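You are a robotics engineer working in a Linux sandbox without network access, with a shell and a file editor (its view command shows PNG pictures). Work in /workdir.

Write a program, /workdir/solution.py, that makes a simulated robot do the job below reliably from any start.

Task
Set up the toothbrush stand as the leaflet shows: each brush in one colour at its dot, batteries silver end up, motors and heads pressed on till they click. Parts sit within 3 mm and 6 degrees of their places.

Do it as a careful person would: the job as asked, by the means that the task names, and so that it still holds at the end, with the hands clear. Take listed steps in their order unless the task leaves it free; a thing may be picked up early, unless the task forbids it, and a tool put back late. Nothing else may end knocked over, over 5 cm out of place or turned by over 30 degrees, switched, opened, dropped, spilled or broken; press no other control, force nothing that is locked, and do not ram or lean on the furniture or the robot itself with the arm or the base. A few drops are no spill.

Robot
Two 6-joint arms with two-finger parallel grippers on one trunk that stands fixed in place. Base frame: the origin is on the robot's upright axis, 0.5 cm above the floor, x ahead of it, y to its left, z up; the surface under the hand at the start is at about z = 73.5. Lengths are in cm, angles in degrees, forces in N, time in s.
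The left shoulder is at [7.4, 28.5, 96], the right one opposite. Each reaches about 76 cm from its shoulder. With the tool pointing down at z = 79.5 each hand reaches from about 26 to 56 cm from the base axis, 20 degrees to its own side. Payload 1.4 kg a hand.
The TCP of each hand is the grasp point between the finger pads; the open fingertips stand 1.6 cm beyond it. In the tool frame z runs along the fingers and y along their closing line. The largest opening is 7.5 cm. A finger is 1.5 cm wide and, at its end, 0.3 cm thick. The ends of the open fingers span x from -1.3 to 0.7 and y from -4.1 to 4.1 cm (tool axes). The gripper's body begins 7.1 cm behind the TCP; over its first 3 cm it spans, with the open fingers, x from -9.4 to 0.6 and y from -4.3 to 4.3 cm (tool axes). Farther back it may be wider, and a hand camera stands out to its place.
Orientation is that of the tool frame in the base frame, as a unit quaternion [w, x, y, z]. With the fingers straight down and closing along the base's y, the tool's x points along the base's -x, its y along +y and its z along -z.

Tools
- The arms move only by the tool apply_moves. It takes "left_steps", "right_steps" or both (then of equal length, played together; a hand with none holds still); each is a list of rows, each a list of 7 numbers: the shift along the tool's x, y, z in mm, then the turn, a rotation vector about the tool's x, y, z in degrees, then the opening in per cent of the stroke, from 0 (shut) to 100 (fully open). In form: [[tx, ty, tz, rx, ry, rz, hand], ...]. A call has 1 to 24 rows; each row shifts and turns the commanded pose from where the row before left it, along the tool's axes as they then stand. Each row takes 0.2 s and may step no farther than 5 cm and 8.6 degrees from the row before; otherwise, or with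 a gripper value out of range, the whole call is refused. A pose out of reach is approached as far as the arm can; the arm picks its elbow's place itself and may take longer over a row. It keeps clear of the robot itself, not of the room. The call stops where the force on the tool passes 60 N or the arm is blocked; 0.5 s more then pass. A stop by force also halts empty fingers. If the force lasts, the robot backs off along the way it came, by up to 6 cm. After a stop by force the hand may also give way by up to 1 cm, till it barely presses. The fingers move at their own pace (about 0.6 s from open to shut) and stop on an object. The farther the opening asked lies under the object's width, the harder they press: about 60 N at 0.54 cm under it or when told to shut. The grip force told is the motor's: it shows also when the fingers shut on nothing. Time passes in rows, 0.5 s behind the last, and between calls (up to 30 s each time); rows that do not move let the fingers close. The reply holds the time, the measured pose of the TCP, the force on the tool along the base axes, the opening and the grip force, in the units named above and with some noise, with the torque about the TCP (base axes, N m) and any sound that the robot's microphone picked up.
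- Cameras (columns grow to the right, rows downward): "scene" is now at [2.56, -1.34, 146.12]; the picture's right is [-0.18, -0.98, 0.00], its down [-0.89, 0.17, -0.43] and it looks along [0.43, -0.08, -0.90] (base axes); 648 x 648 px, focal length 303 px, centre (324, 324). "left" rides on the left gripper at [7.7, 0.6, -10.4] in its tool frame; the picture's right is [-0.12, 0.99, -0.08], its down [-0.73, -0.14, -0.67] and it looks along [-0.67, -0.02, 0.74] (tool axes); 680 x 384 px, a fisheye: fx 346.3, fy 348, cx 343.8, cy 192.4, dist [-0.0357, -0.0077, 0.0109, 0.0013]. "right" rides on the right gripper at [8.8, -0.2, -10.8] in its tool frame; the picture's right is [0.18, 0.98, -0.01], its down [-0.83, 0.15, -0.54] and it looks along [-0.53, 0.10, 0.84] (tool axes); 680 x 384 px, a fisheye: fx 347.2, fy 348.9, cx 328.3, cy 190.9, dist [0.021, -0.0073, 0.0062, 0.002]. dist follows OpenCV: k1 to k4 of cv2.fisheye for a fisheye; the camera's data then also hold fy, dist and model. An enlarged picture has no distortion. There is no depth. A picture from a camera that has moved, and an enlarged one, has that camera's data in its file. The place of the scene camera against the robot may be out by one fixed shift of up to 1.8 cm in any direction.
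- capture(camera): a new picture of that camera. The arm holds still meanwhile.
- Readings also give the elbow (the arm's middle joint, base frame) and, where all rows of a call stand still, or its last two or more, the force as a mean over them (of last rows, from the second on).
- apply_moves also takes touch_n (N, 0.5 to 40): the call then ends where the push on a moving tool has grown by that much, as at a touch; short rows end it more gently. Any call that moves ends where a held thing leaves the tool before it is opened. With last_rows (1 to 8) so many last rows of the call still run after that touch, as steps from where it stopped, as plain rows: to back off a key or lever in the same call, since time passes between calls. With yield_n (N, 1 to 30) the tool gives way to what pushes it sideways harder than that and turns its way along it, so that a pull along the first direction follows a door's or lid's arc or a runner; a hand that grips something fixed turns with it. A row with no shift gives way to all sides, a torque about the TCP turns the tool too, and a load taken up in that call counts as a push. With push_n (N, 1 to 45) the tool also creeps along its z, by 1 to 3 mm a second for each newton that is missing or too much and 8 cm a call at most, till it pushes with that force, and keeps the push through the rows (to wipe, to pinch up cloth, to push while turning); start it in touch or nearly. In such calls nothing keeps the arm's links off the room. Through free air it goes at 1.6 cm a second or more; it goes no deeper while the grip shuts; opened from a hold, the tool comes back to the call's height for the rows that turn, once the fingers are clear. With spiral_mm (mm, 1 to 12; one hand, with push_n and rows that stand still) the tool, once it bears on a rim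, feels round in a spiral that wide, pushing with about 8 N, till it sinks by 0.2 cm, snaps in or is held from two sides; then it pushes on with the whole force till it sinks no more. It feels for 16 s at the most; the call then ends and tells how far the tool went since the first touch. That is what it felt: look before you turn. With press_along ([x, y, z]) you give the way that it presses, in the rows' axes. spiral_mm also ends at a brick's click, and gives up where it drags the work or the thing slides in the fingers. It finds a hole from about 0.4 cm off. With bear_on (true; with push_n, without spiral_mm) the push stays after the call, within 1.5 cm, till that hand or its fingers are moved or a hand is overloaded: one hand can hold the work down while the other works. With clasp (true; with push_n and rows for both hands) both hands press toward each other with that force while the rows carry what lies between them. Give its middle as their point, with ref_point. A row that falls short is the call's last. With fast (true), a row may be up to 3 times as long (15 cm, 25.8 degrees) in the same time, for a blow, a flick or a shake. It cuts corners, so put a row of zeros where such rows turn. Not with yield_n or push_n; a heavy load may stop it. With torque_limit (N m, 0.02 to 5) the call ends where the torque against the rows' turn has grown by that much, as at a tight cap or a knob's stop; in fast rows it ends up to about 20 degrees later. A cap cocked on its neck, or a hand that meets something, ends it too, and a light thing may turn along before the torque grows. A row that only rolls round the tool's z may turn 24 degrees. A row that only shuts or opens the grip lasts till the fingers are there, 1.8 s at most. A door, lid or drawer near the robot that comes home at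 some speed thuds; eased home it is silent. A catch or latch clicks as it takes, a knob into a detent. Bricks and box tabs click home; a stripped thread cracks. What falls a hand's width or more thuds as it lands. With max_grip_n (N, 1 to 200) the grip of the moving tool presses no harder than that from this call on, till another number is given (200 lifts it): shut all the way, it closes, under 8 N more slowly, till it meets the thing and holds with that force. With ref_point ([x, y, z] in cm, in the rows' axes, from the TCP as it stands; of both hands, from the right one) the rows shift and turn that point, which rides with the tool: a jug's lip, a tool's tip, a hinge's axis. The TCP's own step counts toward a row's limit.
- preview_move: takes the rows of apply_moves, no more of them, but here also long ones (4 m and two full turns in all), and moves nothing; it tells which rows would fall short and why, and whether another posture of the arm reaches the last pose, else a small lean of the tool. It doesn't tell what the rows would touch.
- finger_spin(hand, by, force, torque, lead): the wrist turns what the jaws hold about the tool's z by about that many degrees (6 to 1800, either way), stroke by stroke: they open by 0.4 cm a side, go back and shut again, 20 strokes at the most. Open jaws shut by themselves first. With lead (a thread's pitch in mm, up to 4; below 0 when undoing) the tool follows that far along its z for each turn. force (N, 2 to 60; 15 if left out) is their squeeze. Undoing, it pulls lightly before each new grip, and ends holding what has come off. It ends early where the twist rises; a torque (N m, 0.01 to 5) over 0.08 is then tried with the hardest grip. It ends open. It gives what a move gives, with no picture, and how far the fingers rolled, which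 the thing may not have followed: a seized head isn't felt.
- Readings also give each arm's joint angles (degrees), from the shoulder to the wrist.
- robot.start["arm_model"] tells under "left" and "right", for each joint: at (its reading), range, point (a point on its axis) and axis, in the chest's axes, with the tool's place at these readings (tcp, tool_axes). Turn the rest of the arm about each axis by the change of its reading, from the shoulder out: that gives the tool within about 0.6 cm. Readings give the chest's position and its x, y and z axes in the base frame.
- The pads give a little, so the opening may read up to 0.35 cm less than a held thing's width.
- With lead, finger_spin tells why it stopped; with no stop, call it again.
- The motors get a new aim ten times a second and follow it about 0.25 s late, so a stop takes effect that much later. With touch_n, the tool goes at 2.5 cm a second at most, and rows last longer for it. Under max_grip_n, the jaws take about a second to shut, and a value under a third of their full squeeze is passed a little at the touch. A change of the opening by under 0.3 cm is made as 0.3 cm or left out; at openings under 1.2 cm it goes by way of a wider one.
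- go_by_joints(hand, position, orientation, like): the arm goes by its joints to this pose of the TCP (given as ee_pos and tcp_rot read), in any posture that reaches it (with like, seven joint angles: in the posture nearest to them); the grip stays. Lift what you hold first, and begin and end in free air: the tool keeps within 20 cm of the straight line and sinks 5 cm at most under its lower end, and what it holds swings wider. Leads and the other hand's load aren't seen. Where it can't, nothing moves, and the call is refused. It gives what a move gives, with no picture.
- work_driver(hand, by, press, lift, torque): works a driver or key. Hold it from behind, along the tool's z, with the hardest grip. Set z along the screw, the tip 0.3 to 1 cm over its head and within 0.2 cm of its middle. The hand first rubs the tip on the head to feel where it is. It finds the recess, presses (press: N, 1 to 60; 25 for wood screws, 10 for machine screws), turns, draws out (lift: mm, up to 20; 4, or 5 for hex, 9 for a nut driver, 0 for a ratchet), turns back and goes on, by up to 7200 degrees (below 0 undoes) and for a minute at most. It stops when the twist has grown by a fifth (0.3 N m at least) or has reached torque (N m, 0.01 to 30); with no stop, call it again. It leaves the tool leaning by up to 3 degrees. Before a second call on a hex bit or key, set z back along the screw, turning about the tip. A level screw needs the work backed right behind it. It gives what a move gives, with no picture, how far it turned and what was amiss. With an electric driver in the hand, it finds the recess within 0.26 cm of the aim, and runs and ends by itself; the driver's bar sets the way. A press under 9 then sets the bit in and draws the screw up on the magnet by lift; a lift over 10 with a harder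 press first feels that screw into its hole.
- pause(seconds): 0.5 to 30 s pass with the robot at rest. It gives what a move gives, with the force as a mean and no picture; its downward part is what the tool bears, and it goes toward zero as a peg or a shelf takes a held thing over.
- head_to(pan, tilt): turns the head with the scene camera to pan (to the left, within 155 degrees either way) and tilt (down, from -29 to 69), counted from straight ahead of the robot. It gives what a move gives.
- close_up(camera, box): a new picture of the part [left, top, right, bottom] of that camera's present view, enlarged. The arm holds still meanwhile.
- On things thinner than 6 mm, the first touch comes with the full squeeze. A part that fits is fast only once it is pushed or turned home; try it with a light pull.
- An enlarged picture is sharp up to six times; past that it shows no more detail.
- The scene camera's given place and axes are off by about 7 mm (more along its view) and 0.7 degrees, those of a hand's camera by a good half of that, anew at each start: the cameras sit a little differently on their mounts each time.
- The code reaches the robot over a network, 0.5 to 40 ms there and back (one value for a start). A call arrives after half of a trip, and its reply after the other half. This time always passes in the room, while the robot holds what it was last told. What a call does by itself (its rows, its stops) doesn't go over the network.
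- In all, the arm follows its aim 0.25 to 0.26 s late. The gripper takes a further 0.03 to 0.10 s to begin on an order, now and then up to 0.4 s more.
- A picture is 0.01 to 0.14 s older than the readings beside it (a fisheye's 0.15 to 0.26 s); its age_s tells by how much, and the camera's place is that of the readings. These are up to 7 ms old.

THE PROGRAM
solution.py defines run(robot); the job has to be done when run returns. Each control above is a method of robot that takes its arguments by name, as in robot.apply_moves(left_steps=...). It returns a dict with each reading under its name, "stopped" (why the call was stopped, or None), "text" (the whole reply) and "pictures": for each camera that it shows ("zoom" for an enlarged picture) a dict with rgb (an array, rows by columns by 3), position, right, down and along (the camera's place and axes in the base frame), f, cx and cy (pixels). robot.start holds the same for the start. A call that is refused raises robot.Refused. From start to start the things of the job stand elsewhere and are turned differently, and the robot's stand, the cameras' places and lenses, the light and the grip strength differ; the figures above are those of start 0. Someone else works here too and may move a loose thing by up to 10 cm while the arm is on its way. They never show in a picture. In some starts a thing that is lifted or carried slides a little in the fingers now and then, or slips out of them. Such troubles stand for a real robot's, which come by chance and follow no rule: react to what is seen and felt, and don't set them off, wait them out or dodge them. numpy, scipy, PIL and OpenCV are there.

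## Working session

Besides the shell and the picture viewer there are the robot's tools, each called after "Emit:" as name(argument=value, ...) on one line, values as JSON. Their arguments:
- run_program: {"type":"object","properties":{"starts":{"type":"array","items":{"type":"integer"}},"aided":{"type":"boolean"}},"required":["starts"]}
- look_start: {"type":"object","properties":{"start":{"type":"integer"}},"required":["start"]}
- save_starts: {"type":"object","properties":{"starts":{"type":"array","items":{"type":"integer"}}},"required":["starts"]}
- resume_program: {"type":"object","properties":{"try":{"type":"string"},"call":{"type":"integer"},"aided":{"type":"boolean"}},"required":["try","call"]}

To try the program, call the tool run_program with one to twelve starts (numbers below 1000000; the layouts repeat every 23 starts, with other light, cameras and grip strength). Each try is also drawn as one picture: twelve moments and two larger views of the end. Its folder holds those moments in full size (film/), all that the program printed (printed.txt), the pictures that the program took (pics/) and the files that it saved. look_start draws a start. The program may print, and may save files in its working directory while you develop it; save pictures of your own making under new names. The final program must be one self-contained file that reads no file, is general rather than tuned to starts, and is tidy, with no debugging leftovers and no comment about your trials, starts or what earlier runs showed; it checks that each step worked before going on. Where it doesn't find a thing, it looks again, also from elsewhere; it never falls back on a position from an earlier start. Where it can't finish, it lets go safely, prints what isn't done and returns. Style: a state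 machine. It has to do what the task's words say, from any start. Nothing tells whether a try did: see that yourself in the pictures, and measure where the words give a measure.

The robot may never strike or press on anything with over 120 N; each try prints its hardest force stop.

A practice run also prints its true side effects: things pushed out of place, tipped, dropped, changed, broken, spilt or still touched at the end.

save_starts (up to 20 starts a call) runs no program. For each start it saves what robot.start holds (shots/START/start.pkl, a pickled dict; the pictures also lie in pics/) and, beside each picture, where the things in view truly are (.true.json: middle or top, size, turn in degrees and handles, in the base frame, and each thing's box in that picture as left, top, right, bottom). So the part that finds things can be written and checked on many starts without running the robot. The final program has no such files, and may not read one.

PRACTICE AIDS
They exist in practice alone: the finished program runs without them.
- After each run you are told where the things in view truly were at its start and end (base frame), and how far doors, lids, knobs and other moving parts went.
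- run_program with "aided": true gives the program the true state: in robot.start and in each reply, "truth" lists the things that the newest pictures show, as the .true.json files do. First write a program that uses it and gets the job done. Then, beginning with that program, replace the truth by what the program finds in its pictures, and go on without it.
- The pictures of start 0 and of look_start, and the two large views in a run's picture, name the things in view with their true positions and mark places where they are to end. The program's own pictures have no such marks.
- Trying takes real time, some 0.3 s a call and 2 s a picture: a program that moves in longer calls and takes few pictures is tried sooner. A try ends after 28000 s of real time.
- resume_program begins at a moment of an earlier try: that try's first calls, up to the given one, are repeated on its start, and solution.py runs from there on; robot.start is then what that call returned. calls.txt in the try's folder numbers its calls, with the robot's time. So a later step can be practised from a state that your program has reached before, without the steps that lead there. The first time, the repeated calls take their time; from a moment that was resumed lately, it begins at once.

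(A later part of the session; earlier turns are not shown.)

```bash
cd /workdir && ls runs | tail -20 && wc -l src/*.py
```

```text
029_start47
029_start51
029_start69
031_start161
031_start28
031_start322
031_start391
031_start54
031_start58
031_start66
031_start74
032_start322
033_start253
033_start322
033_start391
033_start45
033_start50
033_start53
033_start575
033_start63
   215 src/a_base.py
   431 src/b_vision.py
   193 src/c_parts.py
   333 src/d_arm.py
   162 src/e_space.py
   147 src/f_see.py
   237 src/g_find.py
   297 src/h_plan.py
   148 src/i_track.py
   606 src/k_job.py
   126 src/z_dbg.py
  2895 total
```

```bash
cd /workdir && cat src/e_space.py src/h_plan.py
```

```text
# -------------------------------------------------------------- free space

FAR = 3.5       # clearances over this aren't told apart
TALLEST = 12    # no loose part is taller
LEVERS = (35, 35, 28, 20, 16, 9)    # about how far (cm) each joint moves the hand in a radian
# The ways that the side walls may face, since the robot doesn't stand square to the room.
WALL_WAYS = np.array([heading(side * (90 + skew) * DEG) for side in (1, -1) for skew in (-24, -8, 8, 24)])


def raised(T, height):
    """The tool's pose that much higher. Close to the robot's shelf it also swerves forward, to pass it;
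    at first only along the fingers' faces."""
    x, y, z = np.moveaxis(T[..., :3, 3:], -2, 0)
    height, need = np.asarray(height)[..., None], np.maximum(24.5 - x, 0) * (np.abs(y) < 46) * (z < 90)
    along = unit(np.cross(T[..., :3, 1], UP))
    early, late = np.clip(0.7 * height, 0, np.minimum(need, 1.4)), np.clip(height - 2.0, 0, np.maximum(need - 1, 0))
    return shifted(T, height * UP + early * along * along[..., :1] ** 3 + late * heading(0))


class Space:
    """What an arm has to keep clear of: a floor, and boxes and cylinders."""

    def __init__(self, floor, other=None, walls=np.inf):
        self.floor, self.solids, self.walls = floor, [], walls
        self.box(shifted(SHELF[0], -0.7 * UP), np.add(SHELF[1], 1.4))
        self.cylinder(frame(p=[0, 0, 60]), 4, 80)
        for y in (-30, 30):
            self.cylinder(frame(p=[6, y, 85]), 6, 14)
        if other:
            self.arm(other, other.posture)

    def box(self, foot, size):
        self.add(foot, np.array(size) / 2, False)

    def cylinder(self, foot, radius, height):
        self.add(foot, np.array([radius, radius, height / 2]), True)

    def add(self, foot, half, rounded):
        middle = foot @ frame(p=half * UP)
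        self.solids.append((middle, half, rounded, np.abs(middle[:3, :3]) @ half + FAR))

    def part(self, part):
        for low, high, r in part.scale * np.array(part.kind.tiers):
            self.cylinder(part.pose @ frame(p=low * UP), r, high - low)

    def arm(self, arm, q):
        T = arm.kin.forward(q)
        shoulder, elbow, pitch, wrist = arm.kin.chain(q)
        self.box(T @ frame(p=[-4.4, 0, -11]), (12, arm.opening + 9, 14))
        self.box(T @ frame(p=[2, 0, -16]), (20, 8, 8))
        for a, b in ((shoulder, elbow), (elbow, pitch), (pitch, wrist), (wrist, arm.yaw_motor(q))):
            self.cylinder(frame(turn_onto(UP, b - a), a - 4 * unit(b - a)), 5.5, norm(b - a) + 8)

    def distances(self, P, r):
        """How far balls, with centres P and radii r, are from the solids."""
        x, y, z = np.ascontiguousarray(P.T)
        least = np.full(len(P), FAR)
        for middle, half, rounded, reach in self.solids:
            c = middle[:3, 3]
            i = np.flatnonzero(np.abs(y - c[1]) < reach[1] + r)
            i = i[(np.abs(x[i] - c[0]) < reach[0] + r[i]) & (np.abs(z[i] - c[2]) < reach[2] + r[i])]
            if len(i):
                d = np.abs((P[i] - c) @ middle[:3, :3])
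                d = np.c_[np.hypot(d[:, 0], d[:, 1]), d[:, 2]] - half[1:] if rounded else d - half
                away = np.linalg.norm(np.maximum(d, 0), axis=1) + np.minimum(d.max(1), 0)
                least[i] = np.minimum(least[i], away - r[i])
        return least

    def clearances(self, arm, q, opening, load=None):
        """For each posture, the arm's least distance from the solids and walls, and from the floor.
        The farther from the fingertips, the less exactly its place is known."""
        (centres, radii), tool = arm.balls(q, opening, load), arm.kin.forward(q)
        sizes = radii + np.minimum(0.035 * np.linalg.norm(centres - tool[:, None, :3, 3], axis=2), 0.6)
        solids = self.distances(centres.reshape(-1, 3), sizes.ravel()).reshape(sizes.shape).min(1)
        shoulder, elbow = arm.kin.chain(q)[:2]
        camera, upper = (tool @ arm.mount)[:, :3, 3] - shoulder, unit(elbow - shoulder)
        own = np.linalg.norm(camera - np.maximum((camera * upper).sum(1), 0)[:, None] * upper, axis=1) - 7
        walls = (self.walls - centres[:, radii > 1] @ WALL_WAYS.T - radii[radii > 1, None]).min((1, 2))
        return np.min([solids, own, walls], 0), (centres[..., 2] - radii).min(1) - self.floor

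    def hides(self, point, eyes):
        """Whether something stands between a point and each of some eyes."""
        line = (point + np.linspace(0.2, 0.85, 6)[:, None, None] * (eyes - point)).reshape(-1, 3)
        return self.distances(line, np.full(len(line), 0.3)).reshape(6, -1).min(0) < 0

    def clearance(self, arm, q, opening, load=None):
        return np.minimum(*self.clearances(arm, q, opening, load))

    def route(self, arm, goal):
        """Postures that take the arm and its load to the goal: straight up, across, and straight down."""
        load = apply(arm.hold, arm.held.skin()) if arm.held else None
        opening = arm.opening if arm.held else max(arm.gap, arm.opening)
        start, kin, chance = arm.posture, arm.kin, np.random.default_rng(1)

        def clear(q, headroom=0.0):
            solids, floor = self.clearances(arm, q, opening, load)
            return np.minimum(solids, floor - headroom)

        def nearest(T):
            return np.clip(kin.bent(kin.inverse(T)[0], 18 * DEG), kin.low + 2 * DEG, kin.high - 2 * DEG)

        def column(q):
            qs = np.vstack([q, nearest(raised(kin.forward(q), np.arange(1, 17) * 1.5))])
            room = clear(np.vstack([qs, (qs[1:] + qs[:-1]) / 2]))
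            good = np.minimum(room[1:len(qs)], room[len(qs):]) >= min(room[0] - 0.45, 0.5)
            return qs[:1 + int(np.cumprod(good).sum())]

        ends = [column(start), column(goal)]
        # An empty hand crosses above all loose things if it can, since one of them may have been moved.
        far = norm((kin.forward(goal) - arm.pose)[:2, 3]) > 4
        headroom = TALLEST - 1 if far and not arm.held else 0
        tops = np.array([end[-1] for end in ends])
        at_tops = np.maximum(clear(tops) - 0.05, [-FAR, 0.05])

        def spare(q):
            """The room beyond what is needed; close to the ends, no more is needed than there is."""
            near = (at_tops + 0.1 * np.linalg.norm((q[:, None] - tops) * LEVERS, axis=2)).min(1)
            return clear(q, height) - np.clip(near, least, need)

        for need, least, height, extra in ((2, 2, headroom, 20), (2, 2, 0, 60), (2, 0.7, 0, 60), (1, 0.4, 0, 100), (0.4, -FAR, 0, 150)):
            mix = chance.uniform(-0.3, 1.3, (extra, 1)).clip(0, 1)
            spread = chance.uniform([-14, -14, 0], [14, 14, 24], (extra, 3)) * chance.uniform(0.2, 1, (extra, 1))
            vias = nearest(shifted(kin.forward(start + mix * (goal - start)), spread))
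            vias[::5, 1:5] = np.radians([-5, 90, 65, 0])
            path = cheapest_path(*ends, vias, spare)
            if path is not None:
                if least < 2 or at_tops.min() < 1: log('tight route', need, least, at_tops, [len(end) for end in ends])  #DBG
                return path
        return None


def cheapest_path(first, last, vias, room):
    """Postures from the foot of one free chain of postures to the foot of another, by any vias, keeping room >= 0."""
    nodes = np.vstack([first, last, vias])
    spots, index = nodes * LEVERS, np.arange(len(nodes))
    runs = spots - spots[:, None]
    cost = np.linalg.norm(runs, axis=2) + 1e-6
    chain = np.r_[np.zeros(len(first)), np.ones(len(last)), 2 + np.arange(len(vias))]
    known = (np.abs(index[:, None] - index) == 1) & (chain[:, None] == chain)
    free = room(nodes) >= 0
    graph = np.where(known, 0.7 * cost, (cost + 2) * (free[:, None] & free))
    for _ in range(150):
        before = dijkstra(graph, indices=0, return_predecessors=True)[1]
        if before[len(first)] < 0:
            break
        path = [len(first)]
        while path[0]:
            path.insert(0, before[path[0]])
        for a, b in zip(path, path[1:]):
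            share = np.linspace(0, 1, 3 + int(cost[a, b]))[:, None]
            rooms = np.zeros(1) if known[a, b] else room(nodes[a] + share * (nodes[b] - nodes[a]))
            if rooms.min() < -0.05:
                worst = (spots[a] + share[rooms.argmin()] * runs[a, b] - spots)[:, None]
                along = np.clip((worst * runs).sum(2) / cost ** 2, 0, 1)[..., None]
                graph[(np.linalg.norm(worst - along * runs, axis=2) < 0.5 - 1.5 * rooms.min()) & ~known] = 0
                break
            known[a, b] = True
        else:
            return nodes[path[1:]]
    return None


# ---------------------------------------------------------------- planning

PINCHES = ((-0.4, 0.3, 0), (-0.3, 0.7, 0.15), (-0.1, 1.1, 0.5), (0, 1.35, 2))   # tool x and z of a grip point, its cost
HOVER = 5.0
REGRASP_COST = 3.5
LONGEST_LEVER = 12.0    # with a longer one the wrist is too soft to press, and the part is taken anew


class World:
    """All that is known to be on the table."""

    def __init__(self, stand):
        self.stand, self.stand_lost, self.leaflet, self.holder = stand, False, [], []
        self.parts = [Part(kind, colour) for colour, kinds in KINDS_OF.items() for kind in kinds
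                      for _ in range(3 if kind is BATTERY else 1)]
        self.marks = []     # points where the table has been seen to bear something
        self.walls = np.zeros(len(WALL_WAYS))
        self.daring = 0     # how much of the margin to the walls and the leaflet is given up, to get at a part

    def widen(self, centres, radii):
        """Notes that some balls lie clear of the walls."""
        self.walls = np.maximum(self.walls, (centres @ WALL_WAYS.T + np.reshape(radii, (-1, 1))).max(0))

    @property
    def table(self):
        return self.stand.pose[2, 3]

    def standing(self, but=None):
        """The parts whose places are known, and that no hand holds."""
        return [p for p in self.parts if p.state not in ("missing", "held") and p is not but]

    def column(self, socket):
        """The parts that have been put on one socket, from the bottom up."""
        return sorted((p for p in self.parts if p.socket == socket and p.state in ("placed", "home")),
                      key=lambda p: p.kind.seat)

    def sockets_for(self, part):
        if part.kind is BATTERY:
            return [i for i in range(3) if [p.kind for p in self.column(i)] == [HANDLE]]
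        if part.colour not in COLOURS:
            return [3 if part.kind is BEAKER else 4]
        socket = self.stand.colours.index(part.colour)
        below = [p for p in self.column(socket) if p.state == "home"]
        return [socket] if len(below) == (HANDLE, BATTERY, MOTOR, HEAD).index(part.kind) else []

    def home(self, part, socket):
        """The part's pose once it is home."""
        foot = self.stand.point([RINGS[socket][0], ROW_Y, part.kind.seat])
        for below in self.column(socket):
            if below.kind is not BATTERY and below is not part:
                foot = below.point((part.kind.seat - below.kind.seat) * UP)
        return frame(self.stand.pose[:3, :3], foot)

    def off_home(self, part):
        """How far a part is shifted and turned from home, leaving out any spin that doesn't show."""
        home = self.home(part, part.socket)
        tilt = turn_onto(home[:3, 2], part.axis)
        spin, period = bearing(home[:3, :3].T @ tilt.T @ part.pose[:3, 0]), part.kind.period * DEG
        return np.r_[(part.pose - home)[:3, 3], rotvec(tilt)[:2], period and (spin + period / 2) % period - period / 2]

    def doubt_clicks(self):
        """Something has come unclipped, so each brush has to be pressed together again."""
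        for top in (p for socket in range(3) for p in self.column(socket)[-1:] if p.kind.tight):
            top.state, top.clicked, top.presses = "placed", False, 1

    def move_stand(self, pose):
        """Takes the stand, with all that is on it, to have been pushed to about that pose."""
        before = self.stand.pose
        self.stand.pose, self.stand_lost = frame(about(2, bearing(pose[:3, 0])), [*pose[:2, 3], self.table]), False
        for part in self.standing():
            if part.state != "loose":
                part.pose = self.stand.pose @ inv(before) @ part.pose

    def refind_stand(self, view):
        """If a view shows the stand, takes it to be there."""
        merit, found = find_stand(view)
        log('refind', merit, found and found.pose[:3, 3])  #DBG
        if merit > 10:
            found.pose[:3, 3], found.scale = view.on_level(view.project(found.pose[:3, 3]), self.table), self.stand.scale
            Fit().loosen(found, leeway([2, 2, 1e-3], [1e-3, 1e-3, 4])).watch([view], [found]).solve(WIDE_STAGES)
            self.move_stand(found.pose)

    def space(self, other=None, but=None):
        stand, space = self.stand, Space(self.table, other, self.walls + 4 * self.daring)
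        space.box(stand.pose, stand.scale * np.array([30, 9.5, PLATE_TOP]))
        for x, _, outer, top in RINGS:
            space.cylinder(frame(p=stand.point([x, ROW_Y, 0])), stand.scale * outer, stand.scale * top)
        for part in self.standing(but):
            space.part(part)
        for spot in self.holder:
            space.cylinder(frame(p=[*spot[:2], self.table]), 4, 2.2)
        for sheet in self.leaflet:
            space.box(sheet.pose @ frame(p=[8, 0, 0]), (16, sheet.scale + 1.5 - self.daring, LEAFLET_SLANT * sheet.scale + 1))
        return space

    def spots(self, part):
        """Places on the table with room to set the part down, spread over the middle."""
        grid = np.array(list(itertools.product(range(24, 62, 2), range(-42, 43, 2))), float)
        inside = (np.c_[grid, np.ones(len(grid))] @ ConvexHull(self.marks).equations.T).max(1) < -1
        points = np.c_[grid, np.full(len(grid), self.table + 1)]
        room = self.space(but=part).distances(points, np.full(len(grid), 7.0)) + 7
        for spot in self.holder:
            room = np.minimum(room, np.linalg.norm(grid - spot[:2], axis=1) - 9)
        chosen = []
        for i in np.argsort(np.abs(grid[:, 1]) / 12 - room):
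            if inside[i] and room[i] > 3 + part.kind.radius and all(norm(grid[i] - c) > 7 for c in chosen):
                chosen.append(grid[i])
        return [np.r_[c, self.table] for c in chosen[:20]]


@dataclass
class Grasps:
    """Ways to hold a part. Those of one group are the same hold, since the part looks the same from them."""
    tool: np.ndarray    # the tool's poses in the part's axes
    pinch: np.ndarray   # the grip points in the tool's axes
    width: np.ndarray
    cost: np.ndarray
    group: np.ndarray

    @classmethod
    def every(cls, part, grips):
        kind, rows, groups = part.kind, [], {}
        for (height, width, cost, spins), (x, z, price), angle in itertools.product(grips, PINCHES, range(-135, 136, 5)):
            if width < 1 and (z < 1 or abs(angle) > 45):    # on a shaft the fingertips have to stay above the shoulder
                continue
            if z > 1.2 and (part.upright or kind.radius > 1):   # the very tips are for thin parts that lie flat
                continue
            centre = part.scale * np.array([0, -0.35 if kind is HEAD and spins == (0, 180) else 0, height])
            spins = np.array(spins or range(0, 360, 10))
            for spin, tool in zip(spins, frame(leaning(spins * DEG, angle * DEG), centre) @ frame(p=[-x, 0, -z])):
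                group = groups.setdefault((height, z, angle, spin % kind.period if kind.period else 0), len(groups))
                rows.append((tool, (x, 0, z), part.scale * width, cost + price + abs(angle - 8) / 30, group))
        return cls(*map(np.array, zip(*rows)))

    @classmethod
    def like(cls, part, hold, pinch, width):
        turns = frame(about(2, np.arange(0, 360, part.kind.period or 5) * DEG))
        n = len(turns)
        return cls(turns @ inv(hold), np.tile(pinch, (n, 1)), np.full(n, width), np.zeros(n), np.zeros(n, int))

    def rate(self, arm, space, pose, lift, fine=False):
        """What it costs an arm to hold the part at a pose, and to rise from there, for each grasp."""
        T = pose @ self.tool
        q, room = arm.kin.inverse(T)
        high, room_above = arm.kin.inverse(raised(T, lift))
        room = np.minimum(room, room_above + 2 * DEG)
        ok = np.flatnonzero((room > 3 * DEG) & (np.abs(T[:, 2, 1]) < 0.4) & (np.abs(q[:, 0]) < 125 * DEG) & (T[:, 2, 2] < 0.1))
        elbow = q[:, 2].copy()
        if fine:
            elbow[ok] = arm.joints_for(shifted(T[ok], 1.5 * UP))[:, 2]
        costs, stretch = np.full(len(T), np.inf), (34 if fine else 24) * DEG / np.maximum(elbow - arm.kin.bend, 4 * DEG)
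        for width in np.unique(self.width[ok]):
            i = ok[self.width[ok] == width]
            solids, floor = space.clearances(arm, q[i], min(width + 1.0, FULL_OPENING))
            if fine:
                solids = np.minimum(solids, space.clearances(arm, q[i], width - 0.2)[0])
            near = T[i, 0, 3] < 42      # to the robot's shelf and the other hand
            if near.any():
                solids[near] = np.minimum(solids[near], space.clearances(arm, high[i[near]], min(width + 2.0, FULL_OPENING))[0])
            cost = (0.5 / np.maximum(solids, 0.05) + 0.12 / np.maximum(floor, 0.02) + (7 * DEG / room[i]) ** 2
                    + 0.6 * q[i, 4] ** 2 + 0.08 * q[i, 5] ** 2 + stretch[i] ** 3
                    + 2.5 * space.hides(apply(pose, 2.5 * UP), (T[i] @ arm.mount)[:, :3, 3]))
            costs[i] = np.where((solids > 0.1) & (floor > 0.08), cost, np.inf)
        return costs

    def best(self, costs):
        """For each grasp the least cost in its group."""
        least = np.full(self.group.max() + 1, np.inf)
        np.minimum.at(least, self.group, costs)
        return least[self.group]


@dataclass
class Transfer:
    """One arm takes a part and sets it down: at its place on the stand if socket is given, else on the table."""
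    cost: float
    part: Part
    arm: Arm
    grasp: np.ndarray       # the tool in the part's axes, when it takes the part
    pinch: np.ndarray
    width: float
    goal: np.ndarray        # the part's pose when it is set down
    socket: object
    skew: float             # how far the fingers swing a lying part round as they shut
    pecks: int = 0          # how often it has met the rim
    unsure: object = None   # the level direction in which its place was seen least well

    @property
    def start(self):
        """The tool's pose when it takes the part."""
        return self.part.swung(self.skew) @ self.grasp

    @property
    def span(self):
        """The least opening that fits around the part then."""
        return (self.width + 2.5 * abs(math.sin(self.skew))) / math.cos(self.skew)


class Planner:
    """Finds the cheapest next leg for one part. If a hand holds the part, last is the leg that is under way."""

    def __init__(self, world, part, arms, last):
        self.world, self.part, self.skew = world, part, 0.0
        self.spaces = {arm: world.space(but=part) for arm in arms}
        for arm, space in self.spaces.items():
            space.arm(arm.other, arm.other.rest)
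        self.first = self.every = Grasps.every(part, part.state == "placed" and part.kind.pressing or part.kind.grips)
        if part.state == "held":
            self.first = Grasps.like(part, last.arm.hold, last.pinch, last.width)
            self.takes = {last.arm: self.first.cost}
        else:
            for self.skew in np.radians((0,) if part.upright else (0, 20, -20, 35, -35)):
                self.takes = {arm: self.rate(self.first, arm, part.swung(self.skew), HOVER, part.state == "placed")
                              + self.first.cost for arm in arms}
                if np.isfinite(list(self.takes.values())).any():
                    break
            if last:
                turned = np.linalg.norm((part.pose @ self.first.tool - last.arm.pose)[:, :3, :3], axis=(1, 2))
                self.takes[last.arm] -= 0.8 * np.exp(-(turned / 0.3) ** 2)

    def rate(self, grasps, arm, pose, lift, fine=False):
        costs = grasps.rate(arm, self.spaces[arm], pose, lift, fine)
        if fine and self.part.kind.tight:
            costs += 12 * np.minimum(wrist_lever(arm, pose @ grasps.tool, pose[:3, 3]) / LONGEST_LEVER, 1) ** 6
        for failed in self.part.failures:
            for weight, sizes in ((2, [0.7, 0.7, 0.7, 12]), (1, [9, 9, 9, 2.5])):     # turned alike, or at the same spot
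                costs += weight * np.exp(-np.linalg.norm((pose @ grasps.tool - failed) / sizes, axis=(1, 2)) ** 2)
        return costs

    def transfer(self, cost, arm, i, goal, socket):
        first, part = self.first, self.part
        return Transfer(cost, part, arm, first.tool[i], first.pinch[i], first.width[i], goal, socket, self.skew)

    def legs(self, pose, socket, lift, then=0.0):
        """For each arm that can, its best way to set the part down at a pose, if what follows costs that much."""
        first, found = self.first, []
        for arm, take in self.takes.items():
            if np.isfinite(take.min() + then):
                put = self.rate(first, arm, pose, lift, socket is not None)
                costs = take + first.best(put) + then
                i = costs.argmin()
                j = np.where(first.group == first.group[i], put, np.inf).argmin()
                found.append(self.transfer(costs[i], arm, i, pose @ first.tool[j] @ inv(first.tool[i]), socket))
        return [leg for leg in found if np.isfinite(leg.cost)]

    def rests(self, may_lie):
        """Poses in which the part can be left on the table, the upright ones first."""
        part, spots, period = self.part, self.world.spots(self.part), self.part.kind.period or 1
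        poses = [frame(about(2, a * DEG), spot) for spot in spots for a in range(0, period, 45)]
        flat = lying(part, part.scale * part.kind.radius * UP, 0)
        if part.state == "loose" and not part.upright and part.kind.period:     # it stays on the face that it lies on
            flat = shifted(part.pose, part.scale * part.kind.radius * UP - part.point(part.kind.patch * UP))
        return poses + [frame(about(2, a * DEG), spot) @ flat for spot in spots * may_lie for a in range(0, 360, 30)]

    def amend(self):
        """The best hold on a part that is at its place, to turn it right or press it on."""
        part = self.part
        return cheapest(self.transfer(take.min(), arm, take.argmin(), part.pose, part.socket) for arm, take in self.takes.items())

    def homeward(self):
        """The leg that takes the part home or, if that is cheaper, to where it can be taken anew."""
        world, part, every = self.world, self.part, self.every
        homes = {s: shifted(world.home(part, s), part.scale * part.kind.drop * UP) for s in world.sockets_for(part)}
        lift = part.kind.entry - part.kind.drop + 2.5
        found = [leg for socket, pose in homes.items() for leg in self.legs(pose, socket, lift)]
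        detour = REGRASP_COST / min(part.kind.radius, 1)    # slim parts tip over more easily
        least = min(take.min() for take in self.takes.values())
        if homes and min([leg.cost for leg in found] + [np.inf]) > least + detour + 2:
            onward = {arm: every.cost + every.best(np.min([self.rate(every, arm, pose, lift, True) for pose in homes.values()], 0))
                      for arm in self.spaces}     # what it costs to get the part home from each hold
            for pose in self.rests(not part.upright) if np.isfinite(list(onward.values())).any() else ():
                rates = {arm: self.rate(every, arm, pose, HOVER) for arm in onward}
                then = detour + min((rates[arm] + onward[arm]).min() for arm in onward)
                onward = {arm: np.minimum(onward[arm], every.cost + every.best(rates[arm]) + then) for arm in onward}
                if least + then < min([leg.cost for leg in found] + [np.inf]):
                    found += self.legs(pose, None, HOVER, then)
        return cheapest(found)

    def aside(self, shun=None):
        """The leg that leaves the part on the table, well away from the point to be shunned; upright if it can."""
        for may_lie in (False, True):
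            poses = [pose for pose in self.rests(may_lie) if shun is None or norm(pose[:3, 3] - shun) > 16]
            leg = cheapest([leg for pose in poses for leg in self.legs(pose, None, HOVER)])
            if leg:
                return leg
        return None


def wrist_lever(arm, T, point):
    """The lever about the wrist of an upright force at a point, with the tool at T."""
    return np.linalg.norm((arm.kin.chain(arm.kin.inverse(T)[0])[2] - point)[..., :2], axis=-1)


def cheapest(legs):
    return min((leg for leg in legs if np.isfinite(leg.cost)), key=lambda leg: leg.cost, default=None)
```

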